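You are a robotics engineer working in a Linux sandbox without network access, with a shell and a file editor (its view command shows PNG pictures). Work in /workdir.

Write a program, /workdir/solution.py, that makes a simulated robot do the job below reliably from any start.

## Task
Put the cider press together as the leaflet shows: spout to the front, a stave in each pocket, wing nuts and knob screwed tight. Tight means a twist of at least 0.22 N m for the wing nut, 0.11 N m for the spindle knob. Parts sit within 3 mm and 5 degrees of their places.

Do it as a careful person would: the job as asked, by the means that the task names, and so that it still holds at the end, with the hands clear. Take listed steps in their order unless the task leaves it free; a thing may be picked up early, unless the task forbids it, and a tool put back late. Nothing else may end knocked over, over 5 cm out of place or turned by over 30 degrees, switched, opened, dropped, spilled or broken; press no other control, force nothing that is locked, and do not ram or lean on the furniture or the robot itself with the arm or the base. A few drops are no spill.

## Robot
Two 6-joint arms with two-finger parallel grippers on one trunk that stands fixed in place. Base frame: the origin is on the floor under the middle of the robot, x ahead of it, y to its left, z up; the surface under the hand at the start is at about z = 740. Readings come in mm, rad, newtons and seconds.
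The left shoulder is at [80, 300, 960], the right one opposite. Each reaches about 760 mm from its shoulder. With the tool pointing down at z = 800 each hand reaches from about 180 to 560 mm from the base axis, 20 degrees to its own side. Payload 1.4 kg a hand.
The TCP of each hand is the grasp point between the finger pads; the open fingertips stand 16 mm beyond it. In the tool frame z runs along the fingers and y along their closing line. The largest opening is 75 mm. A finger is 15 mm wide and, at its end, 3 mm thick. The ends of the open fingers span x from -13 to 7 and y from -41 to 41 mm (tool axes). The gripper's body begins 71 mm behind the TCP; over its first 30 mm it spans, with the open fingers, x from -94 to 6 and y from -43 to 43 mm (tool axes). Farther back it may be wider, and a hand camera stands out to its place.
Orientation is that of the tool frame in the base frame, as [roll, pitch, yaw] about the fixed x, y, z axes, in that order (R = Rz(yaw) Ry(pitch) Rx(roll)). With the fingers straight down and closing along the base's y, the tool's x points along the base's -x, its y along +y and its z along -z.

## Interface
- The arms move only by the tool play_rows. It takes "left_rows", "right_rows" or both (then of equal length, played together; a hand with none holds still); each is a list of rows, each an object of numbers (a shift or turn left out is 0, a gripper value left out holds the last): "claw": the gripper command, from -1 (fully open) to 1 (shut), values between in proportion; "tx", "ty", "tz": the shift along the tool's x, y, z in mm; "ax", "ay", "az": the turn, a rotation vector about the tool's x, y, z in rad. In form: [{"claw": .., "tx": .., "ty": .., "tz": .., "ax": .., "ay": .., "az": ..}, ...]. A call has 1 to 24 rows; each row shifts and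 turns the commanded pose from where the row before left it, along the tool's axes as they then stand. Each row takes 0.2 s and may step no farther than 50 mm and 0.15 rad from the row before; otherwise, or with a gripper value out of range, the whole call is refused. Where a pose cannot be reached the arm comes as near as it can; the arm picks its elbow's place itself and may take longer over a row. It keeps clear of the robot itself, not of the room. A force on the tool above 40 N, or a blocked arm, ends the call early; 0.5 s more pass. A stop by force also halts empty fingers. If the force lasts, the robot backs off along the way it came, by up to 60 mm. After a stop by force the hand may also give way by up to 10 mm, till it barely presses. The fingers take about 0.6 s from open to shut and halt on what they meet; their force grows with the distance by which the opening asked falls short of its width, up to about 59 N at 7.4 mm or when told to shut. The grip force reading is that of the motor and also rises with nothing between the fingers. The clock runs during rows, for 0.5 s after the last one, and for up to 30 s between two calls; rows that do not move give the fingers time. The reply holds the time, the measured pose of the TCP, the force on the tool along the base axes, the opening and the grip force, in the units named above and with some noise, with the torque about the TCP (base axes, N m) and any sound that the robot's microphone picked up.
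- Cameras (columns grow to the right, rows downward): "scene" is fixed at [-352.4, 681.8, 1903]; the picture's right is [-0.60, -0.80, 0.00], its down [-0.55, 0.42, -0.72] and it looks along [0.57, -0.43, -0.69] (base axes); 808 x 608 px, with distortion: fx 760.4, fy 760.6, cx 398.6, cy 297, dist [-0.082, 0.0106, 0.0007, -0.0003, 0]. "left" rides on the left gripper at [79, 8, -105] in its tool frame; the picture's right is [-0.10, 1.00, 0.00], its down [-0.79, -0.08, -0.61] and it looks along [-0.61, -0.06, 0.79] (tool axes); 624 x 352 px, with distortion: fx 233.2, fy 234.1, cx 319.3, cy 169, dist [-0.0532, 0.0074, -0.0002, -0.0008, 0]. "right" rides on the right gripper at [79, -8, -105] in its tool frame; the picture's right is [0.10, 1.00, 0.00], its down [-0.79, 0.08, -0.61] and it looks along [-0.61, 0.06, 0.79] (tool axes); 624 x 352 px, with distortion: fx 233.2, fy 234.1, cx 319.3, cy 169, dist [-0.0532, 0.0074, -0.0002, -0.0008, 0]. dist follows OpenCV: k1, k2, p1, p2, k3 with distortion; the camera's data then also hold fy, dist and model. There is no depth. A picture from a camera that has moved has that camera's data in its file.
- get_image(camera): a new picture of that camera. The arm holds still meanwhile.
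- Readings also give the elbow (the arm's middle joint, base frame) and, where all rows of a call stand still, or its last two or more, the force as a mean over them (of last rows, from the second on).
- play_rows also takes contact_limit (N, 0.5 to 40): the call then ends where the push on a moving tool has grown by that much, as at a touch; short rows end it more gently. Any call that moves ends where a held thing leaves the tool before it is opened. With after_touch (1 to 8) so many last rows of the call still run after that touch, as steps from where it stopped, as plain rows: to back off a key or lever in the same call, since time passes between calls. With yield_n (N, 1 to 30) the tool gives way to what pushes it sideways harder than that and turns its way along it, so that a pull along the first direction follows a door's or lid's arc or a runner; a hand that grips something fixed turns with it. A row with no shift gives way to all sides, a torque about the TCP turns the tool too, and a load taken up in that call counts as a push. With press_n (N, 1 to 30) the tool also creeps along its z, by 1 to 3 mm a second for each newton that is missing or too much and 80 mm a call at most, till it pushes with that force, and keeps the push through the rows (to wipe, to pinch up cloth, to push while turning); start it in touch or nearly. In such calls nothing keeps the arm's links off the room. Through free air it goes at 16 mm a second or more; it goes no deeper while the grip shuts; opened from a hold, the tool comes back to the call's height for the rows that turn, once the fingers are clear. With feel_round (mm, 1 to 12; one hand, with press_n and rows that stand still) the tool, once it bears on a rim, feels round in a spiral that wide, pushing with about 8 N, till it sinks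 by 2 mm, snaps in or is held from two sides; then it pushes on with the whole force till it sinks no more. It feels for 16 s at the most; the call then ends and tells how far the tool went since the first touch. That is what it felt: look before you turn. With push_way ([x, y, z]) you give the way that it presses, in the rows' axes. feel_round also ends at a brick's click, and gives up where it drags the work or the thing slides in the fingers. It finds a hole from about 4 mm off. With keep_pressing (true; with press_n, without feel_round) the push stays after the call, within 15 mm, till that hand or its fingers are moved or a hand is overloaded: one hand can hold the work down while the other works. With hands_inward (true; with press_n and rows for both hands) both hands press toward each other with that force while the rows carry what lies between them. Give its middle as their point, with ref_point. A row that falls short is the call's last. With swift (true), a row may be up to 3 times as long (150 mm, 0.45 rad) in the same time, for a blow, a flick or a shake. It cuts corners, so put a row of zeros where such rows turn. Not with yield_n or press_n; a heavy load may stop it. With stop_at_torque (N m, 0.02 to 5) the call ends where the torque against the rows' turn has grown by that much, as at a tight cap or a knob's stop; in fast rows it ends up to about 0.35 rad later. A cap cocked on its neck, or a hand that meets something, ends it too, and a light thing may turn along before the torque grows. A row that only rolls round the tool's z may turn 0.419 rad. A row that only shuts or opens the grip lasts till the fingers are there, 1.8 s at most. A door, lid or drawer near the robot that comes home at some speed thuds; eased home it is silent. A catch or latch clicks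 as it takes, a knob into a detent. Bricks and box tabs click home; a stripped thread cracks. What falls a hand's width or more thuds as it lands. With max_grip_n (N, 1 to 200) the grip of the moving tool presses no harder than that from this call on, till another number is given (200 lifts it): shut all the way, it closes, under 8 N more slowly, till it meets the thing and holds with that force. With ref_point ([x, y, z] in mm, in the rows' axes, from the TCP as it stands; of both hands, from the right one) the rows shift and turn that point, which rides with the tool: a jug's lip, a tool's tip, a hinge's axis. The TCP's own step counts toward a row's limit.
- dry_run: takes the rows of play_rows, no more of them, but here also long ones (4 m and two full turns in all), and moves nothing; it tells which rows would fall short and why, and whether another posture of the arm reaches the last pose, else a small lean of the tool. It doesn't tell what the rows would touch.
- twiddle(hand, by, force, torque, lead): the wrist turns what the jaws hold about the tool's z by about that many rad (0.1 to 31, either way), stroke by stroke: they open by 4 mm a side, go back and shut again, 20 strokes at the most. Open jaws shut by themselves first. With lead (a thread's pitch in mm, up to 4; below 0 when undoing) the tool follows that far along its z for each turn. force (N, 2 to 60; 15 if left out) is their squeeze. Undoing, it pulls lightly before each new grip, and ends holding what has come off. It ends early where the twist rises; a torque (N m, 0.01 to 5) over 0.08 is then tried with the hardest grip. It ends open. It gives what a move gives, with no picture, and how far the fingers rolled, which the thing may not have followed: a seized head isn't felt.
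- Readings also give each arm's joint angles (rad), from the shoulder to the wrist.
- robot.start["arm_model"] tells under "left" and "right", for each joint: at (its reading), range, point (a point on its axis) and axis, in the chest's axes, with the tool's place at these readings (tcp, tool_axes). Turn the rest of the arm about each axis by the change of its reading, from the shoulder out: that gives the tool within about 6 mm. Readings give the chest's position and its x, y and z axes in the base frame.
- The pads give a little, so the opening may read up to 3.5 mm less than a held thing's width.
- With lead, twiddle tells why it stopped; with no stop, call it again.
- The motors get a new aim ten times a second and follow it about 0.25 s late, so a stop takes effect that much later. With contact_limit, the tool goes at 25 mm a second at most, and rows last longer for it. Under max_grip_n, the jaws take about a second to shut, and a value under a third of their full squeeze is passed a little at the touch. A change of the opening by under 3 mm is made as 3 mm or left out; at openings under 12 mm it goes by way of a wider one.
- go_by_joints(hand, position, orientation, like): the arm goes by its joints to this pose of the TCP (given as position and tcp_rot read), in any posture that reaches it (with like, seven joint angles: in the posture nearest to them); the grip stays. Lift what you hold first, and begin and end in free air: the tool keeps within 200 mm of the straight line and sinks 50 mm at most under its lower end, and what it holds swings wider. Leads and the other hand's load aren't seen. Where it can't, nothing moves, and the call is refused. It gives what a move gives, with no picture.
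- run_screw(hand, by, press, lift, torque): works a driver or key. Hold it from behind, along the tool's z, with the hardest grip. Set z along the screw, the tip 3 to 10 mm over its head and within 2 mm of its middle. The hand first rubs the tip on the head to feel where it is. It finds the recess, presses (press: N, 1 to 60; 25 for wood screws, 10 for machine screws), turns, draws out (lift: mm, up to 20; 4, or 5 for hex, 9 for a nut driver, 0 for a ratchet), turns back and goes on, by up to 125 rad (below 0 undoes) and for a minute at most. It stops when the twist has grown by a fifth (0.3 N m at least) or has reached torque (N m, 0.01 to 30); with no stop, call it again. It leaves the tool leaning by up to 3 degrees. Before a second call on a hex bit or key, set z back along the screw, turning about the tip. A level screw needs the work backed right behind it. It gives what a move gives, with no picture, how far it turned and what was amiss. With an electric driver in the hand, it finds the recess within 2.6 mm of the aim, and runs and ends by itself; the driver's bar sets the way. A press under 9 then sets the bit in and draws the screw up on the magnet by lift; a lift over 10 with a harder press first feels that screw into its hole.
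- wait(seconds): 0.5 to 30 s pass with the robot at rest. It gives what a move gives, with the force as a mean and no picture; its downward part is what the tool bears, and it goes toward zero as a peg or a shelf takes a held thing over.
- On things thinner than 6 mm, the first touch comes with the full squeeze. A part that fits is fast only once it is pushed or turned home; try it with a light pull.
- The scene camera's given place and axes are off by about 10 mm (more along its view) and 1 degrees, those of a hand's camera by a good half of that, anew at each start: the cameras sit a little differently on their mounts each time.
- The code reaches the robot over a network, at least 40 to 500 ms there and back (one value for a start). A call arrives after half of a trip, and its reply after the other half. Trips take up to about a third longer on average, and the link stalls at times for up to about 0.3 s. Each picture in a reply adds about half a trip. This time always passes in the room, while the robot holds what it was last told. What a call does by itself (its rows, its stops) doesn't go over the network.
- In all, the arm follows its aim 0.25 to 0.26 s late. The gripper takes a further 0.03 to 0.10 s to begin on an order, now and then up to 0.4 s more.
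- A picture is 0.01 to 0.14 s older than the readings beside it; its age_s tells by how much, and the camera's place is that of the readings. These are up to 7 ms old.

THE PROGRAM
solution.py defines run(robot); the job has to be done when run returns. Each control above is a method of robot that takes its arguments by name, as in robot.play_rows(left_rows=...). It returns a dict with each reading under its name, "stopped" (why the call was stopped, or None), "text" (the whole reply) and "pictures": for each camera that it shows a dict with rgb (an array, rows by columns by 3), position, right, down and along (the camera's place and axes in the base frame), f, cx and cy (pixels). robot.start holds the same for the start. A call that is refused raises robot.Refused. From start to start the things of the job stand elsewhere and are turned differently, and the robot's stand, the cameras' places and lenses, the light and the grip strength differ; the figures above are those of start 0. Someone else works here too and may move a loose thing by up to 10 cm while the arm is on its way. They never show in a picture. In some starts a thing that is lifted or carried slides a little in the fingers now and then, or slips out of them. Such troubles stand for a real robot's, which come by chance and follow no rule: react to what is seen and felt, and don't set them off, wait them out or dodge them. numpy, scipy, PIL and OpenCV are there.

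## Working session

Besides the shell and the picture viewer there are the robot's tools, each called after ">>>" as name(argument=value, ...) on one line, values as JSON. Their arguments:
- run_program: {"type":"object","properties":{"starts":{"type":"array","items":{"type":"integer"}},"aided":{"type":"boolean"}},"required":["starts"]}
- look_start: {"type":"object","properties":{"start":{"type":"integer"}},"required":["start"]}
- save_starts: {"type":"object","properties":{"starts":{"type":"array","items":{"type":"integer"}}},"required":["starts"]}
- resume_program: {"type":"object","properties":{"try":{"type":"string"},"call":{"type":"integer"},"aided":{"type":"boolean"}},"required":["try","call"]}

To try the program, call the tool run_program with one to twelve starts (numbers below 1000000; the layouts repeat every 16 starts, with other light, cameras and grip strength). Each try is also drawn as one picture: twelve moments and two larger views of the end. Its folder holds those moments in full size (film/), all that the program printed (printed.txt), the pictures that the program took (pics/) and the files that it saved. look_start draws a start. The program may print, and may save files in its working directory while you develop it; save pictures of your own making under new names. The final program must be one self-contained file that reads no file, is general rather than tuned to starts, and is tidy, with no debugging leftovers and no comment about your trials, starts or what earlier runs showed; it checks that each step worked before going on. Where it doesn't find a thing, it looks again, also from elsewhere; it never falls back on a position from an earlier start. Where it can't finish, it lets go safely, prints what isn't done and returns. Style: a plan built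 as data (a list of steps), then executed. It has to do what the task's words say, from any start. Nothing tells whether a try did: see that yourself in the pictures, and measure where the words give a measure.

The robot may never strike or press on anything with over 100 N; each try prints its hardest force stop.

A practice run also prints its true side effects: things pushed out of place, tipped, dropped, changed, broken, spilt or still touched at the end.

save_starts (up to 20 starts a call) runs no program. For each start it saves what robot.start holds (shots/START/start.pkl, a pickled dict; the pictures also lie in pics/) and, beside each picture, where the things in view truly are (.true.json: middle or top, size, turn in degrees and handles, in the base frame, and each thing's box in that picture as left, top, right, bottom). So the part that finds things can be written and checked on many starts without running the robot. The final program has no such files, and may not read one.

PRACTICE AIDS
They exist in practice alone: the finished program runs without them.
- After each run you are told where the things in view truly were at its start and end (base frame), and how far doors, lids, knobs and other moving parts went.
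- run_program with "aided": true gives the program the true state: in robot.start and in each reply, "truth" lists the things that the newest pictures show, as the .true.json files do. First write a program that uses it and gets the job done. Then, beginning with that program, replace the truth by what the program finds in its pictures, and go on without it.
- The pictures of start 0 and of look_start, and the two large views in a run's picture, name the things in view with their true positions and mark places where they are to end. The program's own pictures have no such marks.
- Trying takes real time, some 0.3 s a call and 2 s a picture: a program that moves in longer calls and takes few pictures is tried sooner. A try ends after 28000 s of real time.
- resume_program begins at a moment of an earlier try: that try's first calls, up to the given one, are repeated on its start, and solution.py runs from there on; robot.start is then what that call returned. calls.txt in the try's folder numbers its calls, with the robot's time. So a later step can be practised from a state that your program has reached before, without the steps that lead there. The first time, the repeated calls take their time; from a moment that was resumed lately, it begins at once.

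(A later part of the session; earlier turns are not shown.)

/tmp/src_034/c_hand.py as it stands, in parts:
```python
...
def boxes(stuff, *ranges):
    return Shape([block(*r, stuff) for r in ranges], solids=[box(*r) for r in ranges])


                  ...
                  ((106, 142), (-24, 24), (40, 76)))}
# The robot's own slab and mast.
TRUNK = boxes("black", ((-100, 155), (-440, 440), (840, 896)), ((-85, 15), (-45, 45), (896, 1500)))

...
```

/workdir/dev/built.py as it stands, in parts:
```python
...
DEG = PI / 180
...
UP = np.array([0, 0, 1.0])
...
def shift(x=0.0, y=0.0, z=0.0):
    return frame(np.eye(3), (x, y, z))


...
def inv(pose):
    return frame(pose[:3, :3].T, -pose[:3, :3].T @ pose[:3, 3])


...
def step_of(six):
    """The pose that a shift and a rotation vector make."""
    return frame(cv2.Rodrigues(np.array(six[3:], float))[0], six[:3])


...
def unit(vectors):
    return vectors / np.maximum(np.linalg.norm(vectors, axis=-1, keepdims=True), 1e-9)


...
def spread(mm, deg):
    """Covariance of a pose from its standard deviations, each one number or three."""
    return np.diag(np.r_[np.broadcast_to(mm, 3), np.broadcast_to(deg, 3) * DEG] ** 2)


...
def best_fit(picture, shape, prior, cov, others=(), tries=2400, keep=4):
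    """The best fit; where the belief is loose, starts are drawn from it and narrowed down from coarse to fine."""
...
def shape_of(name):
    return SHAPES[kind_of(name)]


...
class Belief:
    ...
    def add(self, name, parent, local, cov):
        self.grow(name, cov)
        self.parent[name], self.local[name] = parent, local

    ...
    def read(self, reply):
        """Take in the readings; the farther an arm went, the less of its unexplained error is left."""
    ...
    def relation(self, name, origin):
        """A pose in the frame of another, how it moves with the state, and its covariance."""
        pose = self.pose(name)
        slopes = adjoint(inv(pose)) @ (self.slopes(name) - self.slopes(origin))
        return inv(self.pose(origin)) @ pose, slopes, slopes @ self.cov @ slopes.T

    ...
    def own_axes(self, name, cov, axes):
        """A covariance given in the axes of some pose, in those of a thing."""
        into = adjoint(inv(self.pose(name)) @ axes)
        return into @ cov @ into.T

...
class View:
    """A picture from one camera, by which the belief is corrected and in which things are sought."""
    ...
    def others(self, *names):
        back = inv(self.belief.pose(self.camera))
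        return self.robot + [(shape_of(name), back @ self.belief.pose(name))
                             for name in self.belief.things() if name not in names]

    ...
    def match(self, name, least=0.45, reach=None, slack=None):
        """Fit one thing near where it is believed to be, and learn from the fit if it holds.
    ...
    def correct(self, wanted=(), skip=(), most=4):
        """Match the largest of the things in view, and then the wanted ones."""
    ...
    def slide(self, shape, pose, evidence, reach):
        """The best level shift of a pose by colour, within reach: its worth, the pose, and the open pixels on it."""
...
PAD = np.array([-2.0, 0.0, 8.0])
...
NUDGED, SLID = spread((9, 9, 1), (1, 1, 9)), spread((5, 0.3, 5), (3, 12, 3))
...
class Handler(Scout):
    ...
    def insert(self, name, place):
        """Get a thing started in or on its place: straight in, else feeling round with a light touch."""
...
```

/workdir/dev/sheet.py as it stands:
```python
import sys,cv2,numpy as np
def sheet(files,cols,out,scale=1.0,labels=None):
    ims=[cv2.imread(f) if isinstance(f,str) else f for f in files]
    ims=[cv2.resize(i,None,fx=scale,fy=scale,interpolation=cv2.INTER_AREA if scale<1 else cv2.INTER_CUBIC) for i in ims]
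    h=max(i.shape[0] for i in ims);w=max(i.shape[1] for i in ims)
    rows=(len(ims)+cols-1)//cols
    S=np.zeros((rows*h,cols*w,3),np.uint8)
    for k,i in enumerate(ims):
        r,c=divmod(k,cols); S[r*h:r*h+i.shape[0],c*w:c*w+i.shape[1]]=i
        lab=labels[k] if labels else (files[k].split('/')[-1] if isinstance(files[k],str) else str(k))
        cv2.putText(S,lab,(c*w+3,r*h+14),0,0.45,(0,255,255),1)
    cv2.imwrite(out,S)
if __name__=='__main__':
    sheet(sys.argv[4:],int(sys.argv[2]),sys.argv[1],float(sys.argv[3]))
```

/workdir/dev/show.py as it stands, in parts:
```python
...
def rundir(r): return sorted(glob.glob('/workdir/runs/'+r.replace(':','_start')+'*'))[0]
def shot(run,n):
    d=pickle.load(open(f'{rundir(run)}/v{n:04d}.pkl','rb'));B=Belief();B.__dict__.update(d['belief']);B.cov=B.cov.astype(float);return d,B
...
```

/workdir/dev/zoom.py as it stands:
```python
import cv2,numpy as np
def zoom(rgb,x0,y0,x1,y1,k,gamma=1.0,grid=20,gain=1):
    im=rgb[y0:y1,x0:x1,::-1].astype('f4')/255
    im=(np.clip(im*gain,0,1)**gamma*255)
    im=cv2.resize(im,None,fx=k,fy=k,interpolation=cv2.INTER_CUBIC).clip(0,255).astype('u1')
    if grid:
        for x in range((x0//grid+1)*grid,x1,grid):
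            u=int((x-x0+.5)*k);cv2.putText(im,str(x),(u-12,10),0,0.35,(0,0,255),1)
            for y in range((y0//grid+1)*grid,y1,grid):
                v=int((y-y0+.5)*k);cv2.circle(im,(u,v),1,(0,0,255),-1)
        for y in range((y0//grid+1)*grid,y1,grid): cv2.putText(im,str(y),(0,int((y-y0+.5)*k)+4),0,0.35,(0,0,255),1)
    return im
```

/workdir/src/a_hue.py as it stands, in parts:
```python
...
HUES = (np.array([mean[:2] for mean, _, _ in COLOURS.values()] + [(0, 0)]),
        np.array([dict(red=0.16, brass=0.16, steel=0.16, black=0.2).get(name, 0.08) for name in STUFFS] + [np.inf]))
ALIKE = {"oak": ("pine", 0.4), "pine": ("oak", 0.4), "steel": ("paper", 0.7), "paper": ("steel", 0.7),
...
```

```bash
cd /workdir; cat src/b_mesh.py src/d_vision.py src/g_paint.py; cat dev/build.py dev/lg.sh dev/t26.py; cat dev/show.py dev/near.py
```

```text
# ---------------------------------------------------------------- meshes


def prism(outline, low, high, stuff, pose=None):
    """A convex outline, counter-clockwise, drawn up from low to high."""
    n = len(outline)
    points = np.array([(x, y, z) for z in (low, high) for x, y in outline], float)
    faces = [list(range(n))[::-1], list(range(n, 2 * n))]
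    faces += [[i, (i + 1) % n, n + (i + 1) % n, n + i] for i in range(n)]
    return (points if pose is None else apply(pose, points)), faces, stuff


def block(xs, ys, zs, stuff, pose=None):
    return prism([(xs[0], ys[0]), (xs[1], ys[0]), (xs[1], ys[1]), (xs[0], ys[1])], *zs, stuff, pose)


def lathe(profile, stuff, pose=None, n=32, hollow=False, notch=0.0):
    """A profile of (radius, z), from the foot up the outside, spun about z.

    A hollow one's profile is a closed loop; a notch leaves twice that angle open toward -x.
    """
    angles = np.linspace(-PI + notch, PI - notch, n, endpoint=notch > 0)
    points = np.array([(r * math.cos(a), r * math.sin(a), z) for r, z in profile for a in angles])
    m = len(profile)
    faces = [[k * n + i, k * n + (i + 1) % n, (k + 1) % m * n + (i + 1) % n, (k + 1) % m * n + i]
             for k in range(m if hollow else m - 1) for i in range(n - 1 if notch else n)]
    if not hollow:
        faces += [list(range(n))[::-1], list(range((m - 1) * n, m * n))]
    if notch:
        faces += [[k * n for k in range(m)], [k * n + n - 1 for k in range(m)][::-1]]
    return (points if pose is None else apply(pose, points)), faces, stuff


def tube(inner, outer, low, high, stuff, pose=None, n=32, notch=0.0):
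    return lathe([(inner, low), (outer, low), (outer, high), (inner, high)], stuff, pose, n, True, notch)


def polygon(sides, apothem, yaw=0.0):
    radius = apothem / math.cos(PI / sides)
    return [(radius * math.cos(a), radius * math.sin(a)) for a in yaw + (np.arange(sides) + 0.5) * 2 * PI / sides]


def circle(radius, pose, n=20):
    """The rim of a hole, as pairs of points."""
    rim = apply(pose, [(x, y, 0) for x, y in polygon(n, radius * (1 + math.cos(PI / n)) / 2)])
    return list(zip(rim, np.roll(rim, -1, 0)))


def box(xs, ys, zs):
    """A solid for clearances: its middle, its half sizes and no radius."""
    return np.r_[np.mean([xs, ys, zs], 1), np.ptp([xs, ys, zs], axis=1) / 2, -1]


def ring(inner, outer, low, high, y=0.0):
    """An upright ring as a solid: its middle, its half sizes and its mean radius.  Inner 0 makes it a rod."""
    radius = (inner + outer) / 2 if inner else 0.0
    return np.array([0, y, (low + high) / 2, outer - radius, np.inf, (high - low) / 2, radius])


class Shape:
    """A mesh with its edges, marks drawn on it, and the boxes and rings that stand for it in clearances."""

    def __init__(self, pieces, marks=(), solids=()):
        self.pieces, self.marks, self.solids = pieces, marks, np.reshape(solids, (-1, 7))
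        points, triangles, normals, sides, self.faces, self.stuffs, facing = [], [], [], {}, [], [], []
        made_of = [STUFFS.index(stuff) for own, _, stuff in pieces for _ in own] + [-1] * 2 * len(marks)
        for own, faces, stuff in pieces:
            first = len(points)
            points += list(own)
            for face in faces:
                corners = own[face]
                normal = unit(np.cross(corners, np.roll(corners, -1, 0)).sum(0))
                face = [first + i for i in face]
                for a, b in zip(face, face[1:] + face[:1]):
                    sides.setdefault((min(a, b), max(a, b)), []).append(normal)
                for b, c in zip(face[1:], face[2:]):
                    triangles.append((face[0], b, c))
                    normals.append(normal)
                self.faces.append(np.array(face))
                self.stuffs.append(stuff)
                facing.append(np.r_[corners.mean(0), normal])
        for a, b in marks:
            sides[len(points), len(points) + 1] = [np.zeros(3)] * 2
            points += [a, b]
        self.points = np.array(points, float)
        self.triangles, self.normals = self.points[np.array(triangles, int).reshape(-1, 3)], np.reshape(normals, (-1, 3))
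        self.face_middles, self.face_normals = np.split(np.reshape(facing, (-1, 6)), 2, 1)
        self.edges = np.array(list(sides))
        self.edge_stuffs = np.array(made_of)[self.edges[:, 0]]
        self.edge_normals = np.array([pair[:2] for pair in sides.values()])
        self.creased = (self.edge_normals[:, 0] * self.edge_normals[:, 1]).sum(1) < 0.8
        self.middle = (self.points.min(0) + self.points.max(0)) / 2
        self.radius = np.linalg.norm(self.points - self.middle, axis=1).max()

    @functools.lru_cache(None)
    def cloud(self, spacing=7):
        """Points all over the surface."""
        found = []
        for corners in self.triangles:
            n = math.ceil(np.linalg.norm(corners - np.roll(corners, 1, 0), axis=1).max() / spacing * 2)
            found.append(np.array([(i, j, n - i - j) for i in range(n + 1) for j in range(n + 1 - i)]) @ corners / n)
        found = np.vstack(found)
        found = found[np.argsort(-np.linalg.norm(found - self.middle, axis=1))]
        return found[np.unique(np.floor(found / spacing), axis=0, return_index=True)[1]]

    def distances(self, points):
        """How far points in the shape's frame are from its solids; negative inside."""
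        local = points[:, None] - self.solids[:, :3]
        round_ = self.solids[:, 6] >= 0
        local[:, round_, 0] = np.hypot(local[:, round_, 0], local[:, round_, 1]) - self.solids[round_, 6]
        beyond = np.abs(local) - self.solids[:, 3:6]
        return (np.linalg.norm(np.maximum(beyond, 0), axis=2) + np.minimum(beyond.max(2), 0)).min(1)

    def outline(self, eye):
        """Which edges could show from a point, and the outward direction of those on the silhouette."""
        sight = eye - self.points[self.edges[:, 0]]
        facing = (self.edge_normals * sight[:, None]).sum(2) >= 0
        rim = facing[:, 0] != facing[:, 1]
        shown = np.flatnonzero(rim | (self.creased & facing[:, 0]))
        return shown, self.edge_normals[shown].sum(1) * rim[shown, None]

    def hides(self, eye, points, slack=0.6):
        """Which points lie behind the shape's surface, seen from a point."""
        rays, out = points - eye, np.zeros(len(points), bool)
        far, way = np.linalg.norm(rays, axis=1), self.middle - eye
        rays = rays / far[:, None]
        along = np.clip(rays @ way, 0, far)
        near = np.flatnonzero(np.linalg.norm(rays * along[:, None] - way, axis=1) < self.radius)
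        if len(near) and len(self.triangles):
            corners = self.triangles - eye
            depth = (corners[:, 0] * self.normals).sum(1)
            front = depth < 0
            corners, rays = corners[front], rays[near].astype(np.float32)
            inside = np.ones((len(near), len(corners)), bool)
            for k in range(3):
                inside &= rays @ unit(np.cross(corners[:, k], corners[:, k - 1])).T.astype(np.float32) >= -1e-7
            ray, face = np.nonzero(inside)
            behind = far[near][ray] * (rays[ray] * self.normals[front][face]).sum(1) - depth[front][face]
            out[near[ray[behind < -slack]]] = True
        return out
# ---------------------------------------------------------------- pictures and edge fitting


class Picture:
    """A picture with its lens, its colour gradients and its tints."""

    def __init__(self, data):
        self.rgb = np.asarray(data["rgb"], np.float32)
        self.focal = np.array([data["f"], data.get("fy", data["f"])])
        self.centre = np.array([data["cx"], data["cy"]])
        self.dist = np.array(data.get("dist", np.zeros(5)), float)
        self.size = np.array(self.rgb.shape[1::-1])
        smooth = cv2.GaussianBlur(self.rgb, (0, 0), 0.6)
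        self.slopes = [cv2.Scharr(smooth, cv2.CV_32F, 1 - k, k) / 32 for k in (0, 1)]
        self.tints, self.table_tint, self.edge_maps = tints(smooth), None, {}

    def edges(self, level):
        """How strong an edge of each of eight directions runs near each pixel; each level is twice as blurred."""
        if level not in self.edge_maps:
            if level:
                maps = [cv2.GaussianBlur(m, (0, 0), 0.6 * 2 ** level) for m in self.edges(level - 1)]
            else:
                (gx, gy), total = self.slopes, np.ones((1, 3))
                xx, xy, yy = (cv2.transform(product, total) for product in (gx * gx, gx * gy, gy * gy))
                size, slant = np.minimum(np.sqrt(xx + yy), 12), np.arctan2(2 * xy, xx - yy)
                maps = [size * (np.maximum(np.cos(slant - k * PI / 4), 0) ** 2 - 0.1) for k in range(8)]
            self.edge_maps[level] = np.array(maps)
        return self.edge_maps[level]

    def project(self, points):
        """Pixels of points in the camera's frame; those behind it land far outside."""
        flat = np.clip(points[..., :2] / np.maximum(points[..., 2:], 1e-3), -2.2, 2.2)
        x, y = flat[..., 0], flat[..., 1]
        k1, k2, p1, p2, k3 = self.dist
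        r2 = x * x + y * y
        gain = 1 + r2 * (k1 + r2 * (k2 + r2 * k3))
        return np.stack([x * gain + 2 * p1 * x * y + p2 * (r2 + 2 * x * x),
                         y * gain + 2 * p2 * x * y + p1 * (r2 + 2 * y * y)], -1) * self.focal + self.centre

    def rays(self, pixels):
        lens = np.array([[self.focal[0], 0, self.centre[0]], [0, self.focal[1], self.centre[1]], [0, 0, 1]])
        flat = cv2.undistortPoints(np.array(pixels, float).reshape(-1, 1, 2), lens, self.dist)[:, 0]
        return np.c_[flat, np.ones(len(flat))]

    def shows(self, pixels, border=3):
        return ((pixels >= border) & (pixels <= self.size - 1 - border)).all(-1)


def sample(image, pixels):
    """An image's values at pixels of any array shape; zero outside."""
    flat = pixels.reshape(-1, 2).astype(np.float32)
    grid = np.resize(flat, (len(flat) // 1024 + 1, 1024, 2))
    values = cv2.remap(image, grid, None, cv2.INTER_LINEAR)
    return values.reshape(-1, *image.shape[2:])[:len(flat)].reshape(pixels.shape[:-1] + image.shape[2:])


class Contour:
    """Points along the edges of a shape that a camera would see; pose is the shape's, in the camera's frame."""

    def __init__(self, picture, shape, pose, others=(), spacing=3.0):
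        eye = inv(pose)[:3, 3]
        shown, outward = shape.outline(eye)
        ends = shape.points[shape.edges[shown]]
        seen = apply(pose, ends)
        size = np.linalg.norm(np.diff(picture.project(seen), axis=1)[:, 0], axis=1) / spacing
        count = np.clip(np.ceil(size), 1, 150).astype(int)
        edge = np.repeat(np.arange(len(shown)), count)
        part = (np.arange(len(edge)) - np.repeat(np.cumsum(count) - count, count) + 0.5) / count[edge]
        points = ends[edge, 0] + part[:, None] * (ends[edge, 1] - ends[edge, 0])
        weight = np.minimum(size / count, 1)[edge]
        seen = apply(pose, points)
        keep = np.flatnonzero(picture.shows(picture.project(seen)) & (seen[:, 2] > 20))
        keep = keep[~shape.hides(eye, points[keep])]
        for other, other_pose in others:
            back = inv(other_pose)
            keep = keep[~other.hides(back[:3, 3], apply(back, seen[keep]))]
        self.picture, self.stuffs = picture, shape.edge_stuffs[shown[edge[keep]]]
        self.points, self.weight = points[keep], weight[keep]
        pixels = self.pixels(pose)
        along = unit(self.pixels(pose, 0.1 * unit(ends[:, 1] - ends[:, 0])[edge[keep]]) - pixels)
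        self.normal = along[:, ::-1] * (1, -1)
        outward = outward[edge[keep]]
        self.rim = outward.any(1)
        self.normal[((self.pixels(pose, 0.1 * outward) - pixels) * self.normal).sum(1) < 0] *= -1

    def pixels(self, pose, offset=0.0):
        return self.picture.project(apply(pose, self.points + offset))

    def across(self, pose):
        """Where each point falls, measured across its edge."""
        return (self.pixels(pose) * self.normal).sum(1)

    def motion(self, pose):
        """How each point's pixel moves with the shape's pose (n by 2 by 6)."""
        here = self.pixels(pose)
        by_shift = np.stack([self.pixels(pose, 0.01 * e) - here for e in np.eye(3)], 2) / 0.01
        return np.concatenate([by_shift, np.cross(self.points[:, None], by_shift)], 2)

    def slopes(self, pose):
        """The part of that motion which goes across each edge (n by 6)."""
        return (self.motion(pose) * self.normal[..., None]).sum(1)

    def strengths(self, pose, offsets):
        """How strong an edge of the right direction the picture has at each offset across each point."""
        spots = self.pixels(pose)[:, None] + offsets[:, None] * self.normal[:, None]
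        along = self.normal[:, None, ::-1] * (1, -1)
        gx, gy = (sum(sample(s, spots + k * along) for k in (-1, 0, 1)) / 3 for s in self.picture.slopes)
        nx, ny = self.normal[:, 0, None, None], self.normal[:, 1, None, None]
        return np.linalg.norm(gx * nx + gy * ny, axis=2) - 0.5 * np.linalg.norm(gy * nx - gx * ny, axis=2)

    def likeness(self, pose, offsets):
        """How well the hue just inside each offset across each point suits what the shape is made of there."""
        if self.picture.table_tint is None:
            return np.ones(offsets.shape)
        spots = self.pixels(pose)[:, None] + (offsets - 1.6 * self.rim[:, None])[..., None] * self.normal[:, None]
        hue, (own, scatter) = (sample(self.picture.tints, spots) - self.picture.table_tint)[..., :2], HUES
        own, scatter = own[self.stuffs, None], scatter[self.stuffs, None]
        part = np.clip((hue * own).sum(2) / ((own * own).sum(2) + 1e-9), 0.55, 1.3)
        return 0.2 + 0.8 * np.exp(-0.5 * ((hue - part[..., None] * own) ** 2).sum(2) / scatter ** 2)

    def candidates(self, pose, reach, most=4):
        """The clearest edges of the picture within reach of each point: their places across and their worth."""
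        offsets = np.arange(-math.ceil(reach) - 0.5, math.ceil(reach) + 0.6, 0.5)
        strength = self.strengths(pose, offsets)
        before, here, after = strength[:, :-2], strength[:, 1:-1], strength[:, 2:]
        peaks = np.where((here >= before) & (here > after) & (here > 2.0), here, 0)
        rows, best = np.arange(len(peaks))[:, None], np.argsort(-peaks, 1)[:, :most]
        fine = 0.25 * (after - before) / np.maximum(2 * here - before - after, 1e-6)
        peaks, found = peaks[rows, best], offsets[1:-1][best] + np.clip(fine[rows, best], -0.3, 0.3)
        like = self.likeness(pose, found)
        worth = np.sqrt(peaks * like ** 2 / np.maximum((peaks * like ** 2).max(1, keepdims=True), 1e-6))
        return self.across(pose)[:, None] + found, worth * np.minimum(peaks / 7, like)


class Fit:
    """A shape's pose fitted to one picture's edges, starting from a belief (pose and covariance)."""

    def __init__(self, picture, shape, prior, cov, others=(), start=None, reach=None):
        self.pose, self.prior = prior if start is None else start, prior
        self.info, self.support, self.seen, self.score = np.zeros((6, 6)), 0.0, 0.0, 0.0
        stiffness = np.linalg.inv(cov + spread(0.02, 0.01))
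        for last in (False, True):
            self.contour = contour = Contour(picture, shape, self.pose, others)
            self.seen = contour.weight.sum()
            if self.seen < 6:
                self.score = 0.0
                return
            slopes = contour.slopes(self.pose)
            doubt = np.sqrt(((slopes @ cov) * slopes).sum(1).mean())
            wide = 1.0 if last else min(max(doubt, 0.8), reach or 4.0)
            places, worth = contour.candidates(self.pose, 2.5 * wide + 1)
            weight = contour.weight / (0.35 ** 2 * (1 + self.seen / 60))
            slopes, fatter = np.c_[slopes, -1.0 * contour.rim], 0.0
            for width in np.geomspace(wide, 0.6, 5 if last else 8):
                miss = places + fatter * contour.rim[:, None] - contour.across(self.pose)[:, None]
                like = worth * np.exp(-0.5 * (miss / width) ** 2)
                share = like / (like.sum(1, keepdims=True) + 0.15) * weight[:, None]
                info = slopes.T @ (slopes * share.sum(1)[:, None])
                pull = slopes.T @ (share * miss).sum(1)
                info[6, 6] += 1 / 0.2 ** 2
                pull[6] -= fatter / 0.2 ** 2
                total = info.copy()
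                total[:6, :6] += stiffness
                pull[:6] -= stiffness @ six_of(inv(prior) @ self.pose)
                change = np.linalg.solve(total, pull)
                self.pose, fatter = self.pose @ step_of(change[:6]), fatter + change[6]
        self.info = info[:6, :6] - np.outer(info[:6, 6], info[:6, 6]) / info[6, 6]
        self.offset = six_of(inv(prior) @ self.pose)
        self.surprise = self.offset @ stiffness @ self.offset
        self.hits = (worth * np.exp(-0.5 * (miss / 0.8) ** 2)).max(1)
        self.support = self.hits @ contour.weight / self.seen
        self.score = (self.hits - 0.25) @ contour.weight / math.sqrt(1 + self.seen / 60) - 0.25 * self.surprise


def best_fit(picture, shape, prior, cov, others=(), tries=2400, keep=4):
    """The best fit; where the belief is loose, starts are drawn from it and narrowed down from coarse to fine."""
    best = Fit(picture, shape, prior, cov, others)
    contour = Contour(picture, shape, prior, others, 5.0)
    if len(contour.points) < 4:
        return best
    values, vectors = np.linalg.eigh(cov)
    root, random = vectors * np.sqrt(np.maximum(values, 0)), np.random.default_rng(0)
    some = random.permutation(len(contour.points))[:220]
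    motion, pixels, weight = contour.motion(prior)[some] @ root, contour.pixels(prior)[some], contour.weight[some]
    direction = np.rint(np.arctan2(*contour.normal[some].T[::-1]) * 8 / PI).astype(int) % 8
    values, vectors = np.linalg.eigh(np.einsum("nia,nib->ab", motion, motion) / (2 * len(some)))
    doubts = np.sqrt(np.maximum(values, 1e-6))
    if doubts[-1] < 1.0:
        return best
    draws, width = np.zeros((1, 6)), 1.3 * doubts[-1]
    while width > 0.5:
        fresh = random.normal(size=(tries, 6)) * np.minimum(width / doubts, 1.3 if len(draws) == 1 else 0.5)
        draws = np.r_[draws, draws[np.arange(tries) % len(draws)] + fresh]
        spots = np.rint(pixels + np.tensordot(draws @ vectors.T, motion, (1, 2))).astype(int)
        columns, rows = np.clip(spots, 0, picture.size - 1).T
        level = int(np.clip(math.log2(width / 1.4), 0, 3))
        rating = weight @ (picture.edges(level)[direction[:, None], rows, columns] * picture.shows(spots).T)
        rating = rating / max(rating.max(), 1e-6) - 0.004 * (draws ** 2).sum(1)
        chosen = []
        for _ in range(min(int(6 * width) + keep, 60)):
            chosen.append(rating.argmax())
            rating[np.linalg.norm((draws - draws[chosen[-1]]) * doubts, axis=1) < max(width / 3, 1.2)] = -np.inf
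        draws, width = draws[chosen], width / 2
    for draw in draws[:keep]:
        fit = Fit(picture, shape, prior, cov, others, prior @ step_of(root @ vectors @ draw), 1.5)
        best = fit if fit.score > best.score else best
    return best
def paint(picture, items, corner=(0, 0), size=None):
    """What shapes, each with its pose in the camera's frame, put into each pixel: a stuff's number, or -1."""
    canvas, faces = np.full((picture.size if size is None else size)[::-1], -1, np.int16), []
    for shape, pose in items:
        points, eye = apply(pose, shape.points), inv(pose)[:3, 3]
        pixels = np.rint((picture.project(points) - corner) * 8).astype(np.int32)
        sights = eye - shape.face_middles
        far = np.linalg.norm(sights, axis=1)
        faces += [(far[k], pixels[shape.faces[k]], STUFFS.index(shape.stuffs[k]))
                  for k in np.flatnonzero((sights * shape.face_normals).sum(1) > 0)
                  if points[shape.faces[k], 2].min() > 5]
    for _, corners, stuff in sorted(faces, key=lambda face: -face[0]):
        cv2.fillConvexPoly(canvas, corners, stuff, cv2.LINE_8, 3)
    return canvas
import glob,sys
def build(out='/workdir/dev/built.py'):
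    parts=[open(f).read().strip('\n') for f in sorted(glob.glob('/workdir/src/*.py'))]
    open(out,'w').write('\n\n\n'.join(parts)+'\n')
if __name__=='__main__': build(*sys.argv[1:])
#!/bin/bash
# lg.sh RUN FROM TO [all]: the log between two calls
f=$(ls -d /workdir/runs/${1/:/_start}*|head -1)/log.txt
awk -F'|' -v a=$2 -v b=$3 '$1>=a && $1<=b' $f | grep -v "seen 0 " | sed 's/|[0-9]*s */ /; s/  */ /g; s/\[ /[/g; s/ \]/]/g' | cut -c1-${W:-200}
import sys;sys.path.insert(0,'dev')
from built import *
import pickle
np.set_printoptions(precision=0,suppress=True,linewidth=190)
def load(s):
    B=pickle.load(open(f'dev/beliefs/{s}.pkl','rb'))
    if isinstance(B,dict): d=B;B=Belief();B.__dict__.update(d)
    B.__dict__.pop('load',None);B.__dict__.setdefault('weights',dict(WEIGHTS));B.tools={};return B
def built(B,upto):
    for n in B.things():
        if n not in('base','leaflet','rack','cradle','rest','pan','yoke','hoop','plate','wheel'):B.forget(n)
    for n,z in (('pan',BASE_TOP),('hoop',BASE_TOP+85.8),('plate',BASE_TOP+21),('yoke',YOKE_SEAT)):B.add(n,'base',shift(z=z),spread(1,1))
    if upto:B.add('wheel','yoke',shift(z=78.5),spread(1,1))
if __name__=='__main__':
  for s in range(16):
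    B=load(s);out=[]
    for lab,loc,w in (('L',shift(0,102,203+12),56),('R',shift(0,-102,203+12),56),('K',shift(0,0,YOKE_SEAT+91.5+12),36)):
        built(B,lab=='K');best=[]
        for h in HANDS:
            room=Room(B,h,(),False);a=degrees(-180,175,5);res=[]
            for tilt in range(0,75,10):
                T=np.array([B.pose('base')@loc@tool_pose((0,0,0),x,tilt*DEG)@shift(*-PAD) for x in a])
                ok=(joint_room(B.joints_to_read(h,T))>.05)&(joint_room(B.joints_to_read(h,moved(T,10*UP)))>.05)
                if ok.any():ok[ok]=room.clearance(T[ok],w)>1
                r=max(len(x) for x in ''.join('x' if o else ' ' for o in np.r_[ok,ok]).split(' '));res.append(max(r-1,0)*5)
            best.append(f'{h[0]} '+' '.join('%3d'%r for r in res))
        out.append(lab+': '+max(best,key=lambda t:max(map(int,t.split()[1:]))))
    print('%2d'%s,B.pose('base')[:2,3],' | '.join(out))
"""python dev/show.py RUN call call ... : pictures with the belief after each was used."""
import sys;sys.path.insert(0,'/workdir/dev')
from built import *
import pickle,glob,os
exec(open('/workdir/dev/viz.py').read())
def rundir(r): return sorted(glob.glob('/workdir/runs/'+r.replace(':','_start')+'*'))[0]
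def shot(run,n):
    d=pickle.load(open(f'{rundir(run)}/v{n:04d}.pkl','rb'));B=Belief();B.__dict__.update(d['belief']);B.cov=B.cov.astype(float);return d,B
if __name__=='__main__':
    run=sys.argv[1];ims=[];labs=[];k=float(os.environ.get('K',1.5));crop=eval(os.environ.get('CROP','None'))
    for a in sys.argv[2:]:
        n=int(a.rstrip('r'));d,B=shot(run,n);sh=B.shapes(d['cam']+' camera');pic=Picture(d['pic'])
        if os.path.exists(f'{rundir(run)}/p{n:04d}.pkl') and not os.environ.get('PRIOR'):
            P=pickle.load(open(f'{rundir(run)}/p{n:04d}.pkl','rb'))[1];sh={m:(sh[m][0] if m in sh else shape_of(m),p) for m,p in P.items()}
        ims.append(draw({} if a.endswith('r') else sh,pic,d['cam']!='scene',k if d['cam']!='scene' or crop else k*.58,crop,r=4));labs.append(f"{n} {d['cam']}")
    sheet(ims,int(os.environ.get('COLS',2 if len(ims)>1 else 1)),'/workdir/view/a.png',1,labs)
"""python dev/near.py RUN name calls...: zoom on a thing, raw and with the belief."""
import sys;sys.path.insert(0,'/workdir/dev')
from show import *
run,name=sys.argv[1:3];ims=[];labs=[];R=int(os.environ.get('R',40));k=320/(2*R)
for a in sys.argv[3:]:
    n=int(a.rstrip('rb'));d,B=shot(run,n);sh=B.shapes(d['cam']+' camera');pic=Picture(d['pic'])
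    if os.path.exists(f'{rundir(run)}/p{n:04d}.pkl') and not os.environ.get('PRIOR'):
        P=pickle.load(open(f'{rundir(run)}/p{n:04d}.pkl','rb'))[1];sh={m:(sh[m][0] if m in sh else shape_of(m),p) for m,p in P.items()}
    c=np.clip(pic.project(apply(sh[name][1],sh[name][0].middle)),R,pic.size-R-1).astype(int);crop=(c[0]-R,c[1]-R,c[0]+R,c[1]+R)
    for raw in ((1,0) if a.endswith('b') else (a.endswith('r'),)):
        ims.append(draw({} if raw else sh,pic,d['cam']!='scene',k,crop,r=6));labs.append(f"{n} {d['cam']}")
sheet(ims,min(len(ims),int(os.environ.get('COLS',4))),'/workdir/view/a.png',1,labs)
```

View /workdir/start0/pics/000_scene.png

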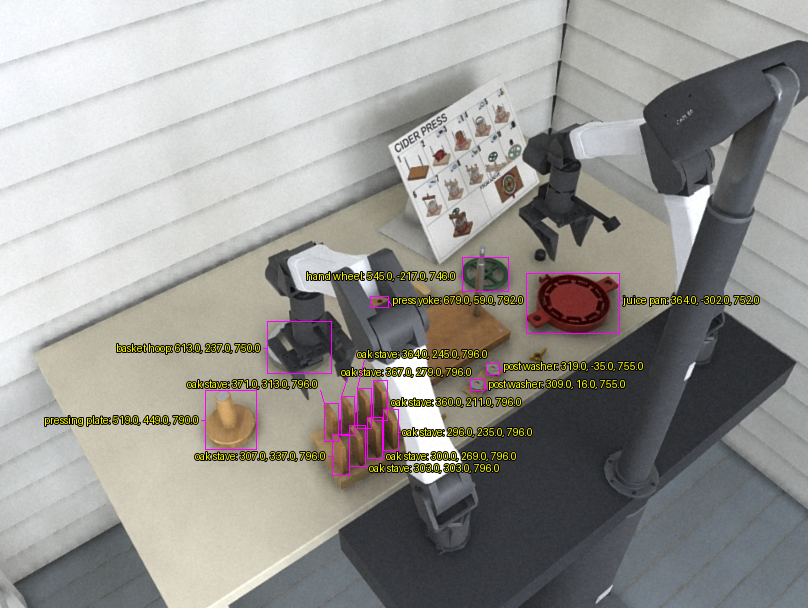

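```bash
cd /workdir; cat dev/t42.py; cat dev/viz.py | head -40; ls runs/038_start18 | head; ls runs/038_start18/v*.pkl | wc -l; ls runs/037_start2/v*.pkl | wc -l; du -sh runs/038_start18
```

```text
"""In-hand stave pose: prior at the grip vs own camera vs onlooker."""
import sys,re,glob;sys.path.insert(0,'/workdir/dev')
from show import *
np.set_printoptions(precision=1,suppress=True,linewidth=190)
cv2.setNumThreads(1)
for r in sys.argv[1:]:
    L=open(rundir(r)+'/log.txt').read().split('\n');cur=None;print('==',r)
    for l in L:
        m=re.match(r'(\d+).*FETCH (stave \d) (\w+) w (\d+) tilt (\d+)',l)
        if m:cur=m.groups();prior=None;own=None;done=False
        m=cur and re.match(rf'(\d+).* ([LR]) {cur[1]} (ok|NO)',l)
        if not m or done:continue
        d,B=shot(r,int(m.group(1)));n,h=cur[1],cur[2]
        if B.parent[n]!=h:continue
        if prior is None:prior=B.local[n]
        if d['cam']!=h:
            def foot(T):
                o=six_of(inv(prior)@T);return np.r_[o[:3],o[3:]/DEG]
            own=foot(B.local[n]);B.local[n]=prior;B.loosen(n,spread((2,.3,2),(1,4,1)),B.pose(h)@shift(*PAD))
            v=View(B,d['cam'],d['pic']);v.correct(['pan'],[n],3);ok=v.match(n);f=v.fits[n]
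            print(m.group(1),h[0],'w',cur[3],'t',cur[4],'own',own,'other',foot(B.local[n]) if ok else None,'%.2f/%d'%(f.support,f.seen));done=True
import sys;sys.path.insert(0,'/workdir/dev')
from zoom import zoom
from sheet import sheet
def overlay(pic,items,k=2,crop=None,flip=True,gamma=.8,r=6):
    x0,y0,x1,y1=crop or (0,0,*pic.size)
    im=zoom(pic.rgb,x0,y0,x1,y1,k,gamma,0,1.15)
    for px,col in items:
        for j,u in enumerate(px): cv2.circle(im,tuple(np.clip((((u-[x0,y0]+.5)*k-.5)*8).round(),-1e5,1e5).astype(int)),r,col if isinstance(col,tuple) else ((0,255,0) if col[j] else (255,0,255)),-1,cv2.LINE_AA,3)
    return np.ascontiguousarray(im[::-1,::-1]) if flip else im
def draw(shapes,pic,flip=True,k=1,crop=None,robot=False,r=5):
    it=[]
    for n,(S,P) in shapes.items():
        thing=isinstance(n,str) and kind_of(n) in SHAPES
        if thing or robot:
            ct=Contour(pic,S,P,[v for m,v in shapes.items() if m!=n],3 if k<2.5 else 1.5);it.append((ct.pixels(P),(0,255,0) if thing else (255,128,0)))
    return overlay(pic,it,k,crop,flip,r=r)
def why(B,n,goals,rise=20,more=(),top=3):
    T=Transfers(B,n,goals,rise,more);T.places=T.places[:1]+T.goals;C=T.rough_costs(T.places);G=len(T.grips)
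    print(n,'grips',G,'reach start',np.isfinite(C[0]).reshape(2,-1).sum(1),'goal',np.isfinite(C[1:]).any(0).reshape(2,-1).sum(1),'both',(np.isfinite(C[0])&np.isfinite(C[1:]).any(0)).reshape(2,-1).sum(1))
    for lab,rows in (('start',[0]),('goal',range(1,len(C)))):
        e=np.array([(r,c) for r in rows for c in np.flatnonzero(np.isfinite(C[r]))])
        if not len(e):continue
        e=e[np.random.default_rng(0).permutation(len(e))[:900]];cl=np.concatenate([T.clearances(*x.T) for x in np.array_split(e,10) if len(x)])
        tilts=sorted({round(math.degrees(math.acos(min(1,-(B.pose(T.places[r].parent)@T.places[r].pose@T.grips[c%G].pose)[2,2]))))*(1 if c<G else -1) for (r,c),x in zip(e,cl) if x>0})
        print(' ',lab,'ok',(cl>0).sum(),'of',len(cl),'tilts',tilts[:2],tilts[-2:])
        for k in np.argsort(-cl)[:top if not tilts else 1]:
            r,c=e[k];g=T.grips[c%G];room=T.rooms[c//G];poses,shut,wide=T.stations(as_array([T.places[r]]),g.pose[None]);res=[]
            for nm,tools,o in (('shut',shut,g.width),('wide',wide,g.opening)):
                for j,tool in enumerate(tools):
                    pts,need=hand_points(o);pts=np.r_[pts,LIMBS[5].cloud(13)-WRIST_TO_TCP];need=np.r_[need,np.full(len(pts)-len(need),4)];W=apply(tool[0],pts);d=room.distances(W)-need;i=d.argmin();res.append((round(d[i],1),nm,j,pts[i].round().tolist(),(W[i]-B.pose('base')[:3,3]).round().tolist()))
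            print('    %.1f'%cl[k],HANDS[c//G],'w',g.width,'toolz',shut[0][0][:3,2].round(2),'drop',T.places[r].drop,min(res))
c0019.pkl
c0075.pkl
c0105.pkl
c0135.pkl
c0165.pkl
c0196.pkl
c0223.pkl
c0248.pkl
c0272.pkl
c0301.pkl
221
145
254M	runs/038_start18
```

```bash
cd /workdir; python - <<'E'
import re
p='src/c_hand.py';s=open(p).read()
s=s.replace('''# The robot's own slab and mast.
TRUNK = boxes("black", ((-100, 155), (-440, 440), (840, 896)), ((-85, 15), (-45, 45), (896, 1500)))''','''# The robot's own slab, its mast and the feet of its arms.
TRUNK = boxes("black", ((-100, 172), (-447, 447), (783, 860)), ((-85, 15), (-45, 45), (860, 1500)),
              ((20, 142), (238, 362), (860, 1010)), ((20, 142), (-362, -238), (860, 1010)))''')
open(p,'w').write(s)
p='src/a_hue.py';s=open(p).read()
s=s.replace("steel=0.16","steel=0.35")
open(p,'w').write(s)
E
python dev/build.py; grep -n "FETCH\|PUT\|MISHAP" runs/038_start18/log.txt | head -30
```

```text
116:19|116s FETCH yoke right w 22 tilt 51 at [614.   73.8 749.3]
136:29|138s PUT yoke cradle [0.  0.  9.2] yaw 180 tilt 50 drop 0.0
154:37|168s FETCH pan right w 3 tilt 30 at [ 370.7 -337.2  740. ]
168:46|191s PUT pan base [ 0.   0.  24.8] yaw 0 tilt 30 drop 0
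236:75|325s FETCH stave 5 left w 32 tilt 20 at [356.5 416.3 745.9]
255:84|353s PUT stave 5 pan [42.9 36.   3.2] yaw -140 tilt 20 drop 0
301:105|435s FETCH stave 4 left w 32 tilt 30 at [363.8 382.2 745.9]
321:116|460s PUT stave 4 pan [ 42.9 -36.    3.2] yaw -40 tilt 31 drop 0
366:135|542s FETCH stave 7 left w 10 tilt 55 at [435.9 339.2 746. ]
388:144|566s PUT stave 7 pan [56.   0.   3.2] yaw 0 tilt 55 drop 0
439:165|659s FETCH stave 3 left w 10 tilt 60 at [370.6 348.3 745.9]
462:176|681s PUT stave 3 pan [ 9.7 55.1  3.2] yaw 80 tilt 61 drop 0
470:180|702s MISHAP the stave 3 has turned in the fingers
475:182|706s PUT stave 3 pan [ 9.7 55.1 15.2] yaw 80 tilt 50 drop 12
511:196|751s FETCH stave 2 left w 10 tilt 60 at [375.2 314.5 745.9]
531:204|764s PUT stave 2 pan [  9.7 -55.1   3.2] yaw 100 tilt 61 drop 0
576:223|826s FETCH stave 1 left w 32 tilt 15 at [379.1 280.7 745.8]
597:232|843s PUT stave 1 pan [-52.6  19.2   3.2] yaw 160 tilt 15 drop 0
637:248|892s FETCH stave 9 left w 10 tilt 35 at [430.6 406.6 746. ]
660:257|908s PUT stave 9 pan [-28.   48.5   3.2] yaw 120 tilt 34 drop 0
697:272|955s FETCH stave 8 left w 10 tilt 40 at [434.9 372.7 745.9]
719:281|970s PUT stave 8 pan [-28.  -48.5   3.2] yaw 60 tilt 39 drop 0
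764:301|1055s FETCH stave 6 left w 10 tilt 20 at [443.3 305.2 745.9]
786:309|1069s PUT stave 6 pan [-52.6 -19.2   3.2] yaw 20 tilt 20 drop 0
827:326|1135s FETCH hoop left w 13.7 tilt 40 at [677.9 329.  739.9]
847:336|1157s PUT hoop pan [ 0.   0.  96.8] yaw -30 tilt 39 drop 11
875:348|1192s FETCH plate left w 29.6 tilt 55 at [677.8 526.  740.1]
887:358|1207s PUT plate pan [ 0.  0. 21.] yaw 15 tilt 56 drop 0
934:376|1260s FETCH yoke right w 26.8 tilt 50 at [638.1  45.5 749.8]
958:387|1280s PUT yoke base [  0.   0. 158.] yaw 180 tilt 50 drop 0
```

```bash
cd /workdir; cat > dev/t43.py <<'E'
"""Bench for the slide decision: tight and loose fits of held things, as they are and with a made-up slide."""
import sys,re,glob;sys.path.insert(0,'/workdir/dev')
from show import *
import copy
np.set_printoptions(precision=1,suppress=True,linewidth=190)
cv2.setNumThreads(1)
rng=np.random.default_rng(1)
TIGHT=spread((.7,.25,.7),(.5,.8,.5))
def fits(v,B,n,pads):
    pose,slopes,cov=B.relation(n,v.camera);given=v.picture,shape_of(n),pose
    a=best_fit(*given,cov,v.others(n));b=best_fit(*given,cov+B.own_axes(n,SLID,pads),v.others(n))
    return [dict(sup=f.support,seen=f.seen,sur=getattr(f,'surprise',0),pose=inv(B.pose(B.parent[n]))@B.pose(v.camera)@f.pose) for f in (a,b)]
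out=[]
for r in sys.argv[2:]:
    L=open(rundir(r)+'/log.txt').read().split('\n');cur=None;seen=set()
    for l in L:
        m=re.match(r'(\d+).*FETCH (\w+(?: \d)?) (left|right) w ([\d.]+) tilt (\d+)',l)
        if m:cur=m.groups();prior=None
        m=cur and re.match(rf'(\d+).* ([LR]) {cur[1]} (ok|NO)',l)
        if not m or int(m.group(1)) in seen:continue
        k=int(m.group(1));seen.add(k);d,B=shot(r,k);n,h=cur[1],cur[2]
        if B.parent[n]!=h:continue
        if prior is None:prior=B.local[n];first=k
        pads=B.pose(h)@shift(*PAD);B.local[n]=prior
        B.add(n,h,prior,B.own_axes(n,TIGHT,pads));v=View(B,d['cam'],d['pic'])
        if d['cam']!=h:v.correct((),[n],4)
        null=fits(v,B,n,pads)
        down=inv(pads)[:3,:3]@-UP;down[1]=0;down=unit(down)
        six=np.r_[down*rng.uniform(3,8),0,0,0] if rng.random()<.5 else np.r_[down*rng.uniform(0,3),0,rng.choice([-1,1])*rng.uniform(3,10)*DEG,0]
        B.local[n]=wrong=shift(*PAD)@inv(step_of(six))@shift(*-PAD)@prior
        out.append(dict(run=r,k=k,n=n,own=d['cam']==h,w=cur[3],tilt=cur[4],first=k==first,prior=prior,wrong=wrong,null=null,slid=fits(v,B,n,pads),six=six))
pickle.dump(out,open(sys.argv[1],'wb'))
E
(OMP_NUM_THREADS=1 python dev/t43.py /tmp/b1.pkl 038:18 038:19 038:20 038:23 037:2 &  OMP_NUM_THREADS=1 python dev/t43.py /tmp/b2.pkl 038:24 038:27 038:30 038:31 037:3 037:7; wait); ls -la /tmp/b?.pkl
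```

```text
-rw-r--r-- 1 agent agent 378028 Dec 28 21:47 /tmp/b1.pklTraceback (most recent call last):
  File "/workdir/dev/t43.py", line 22, in <module>
    if B.parent[n]!=h:continue
       ~~~~~~~~^^^
KeyError: 'washer 2'
```

```bash
cd /workdir; sed -i 's/if B.parent\[n\]!=h:continue/if B.parent.get(n)!=h:continue/' dev/t43.py; (OMP_NUM_THREADS=1 python dev/t43.py /tmp/b2.pkl 038:24 038:27 038:30 &  OMP_NUM_THREADS=1 python dev/t43.py /tmp/b3.pkl 038:31 037:3 037:7; wait); ls -la /tmp/b?.pkl; grep -n "TRUNK =" -A1 src/c_hand.py; grep -n steel= src/a_hue.py
```

```text
-rw-r--r-- 1 agent agent 378028 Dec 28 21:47 /tmp/b1.pkl
-rw-r--r-- 1 agent agent 323641 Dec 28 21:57 /tmp/b2.pkl
-rw-r--r-- 1 agent agent 204230 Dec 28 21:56 /tmp/b3.pkl
70:TRUNK = boxes("black", ((-100, 172), (-447, 447), (783, 860)), ((-85, 15), (-45, 45), (860, 1500)),
71-              ((20, 142), (238, 362), (860, 1010)), ((20, 142), (-362, -238), (860, 1010)))
17:        np.array([dict(red=0.16, brass=0.16, steel=0.35, black=0.2).get(name, 0.08) for name in STUFFS] + [np.inf]))
```

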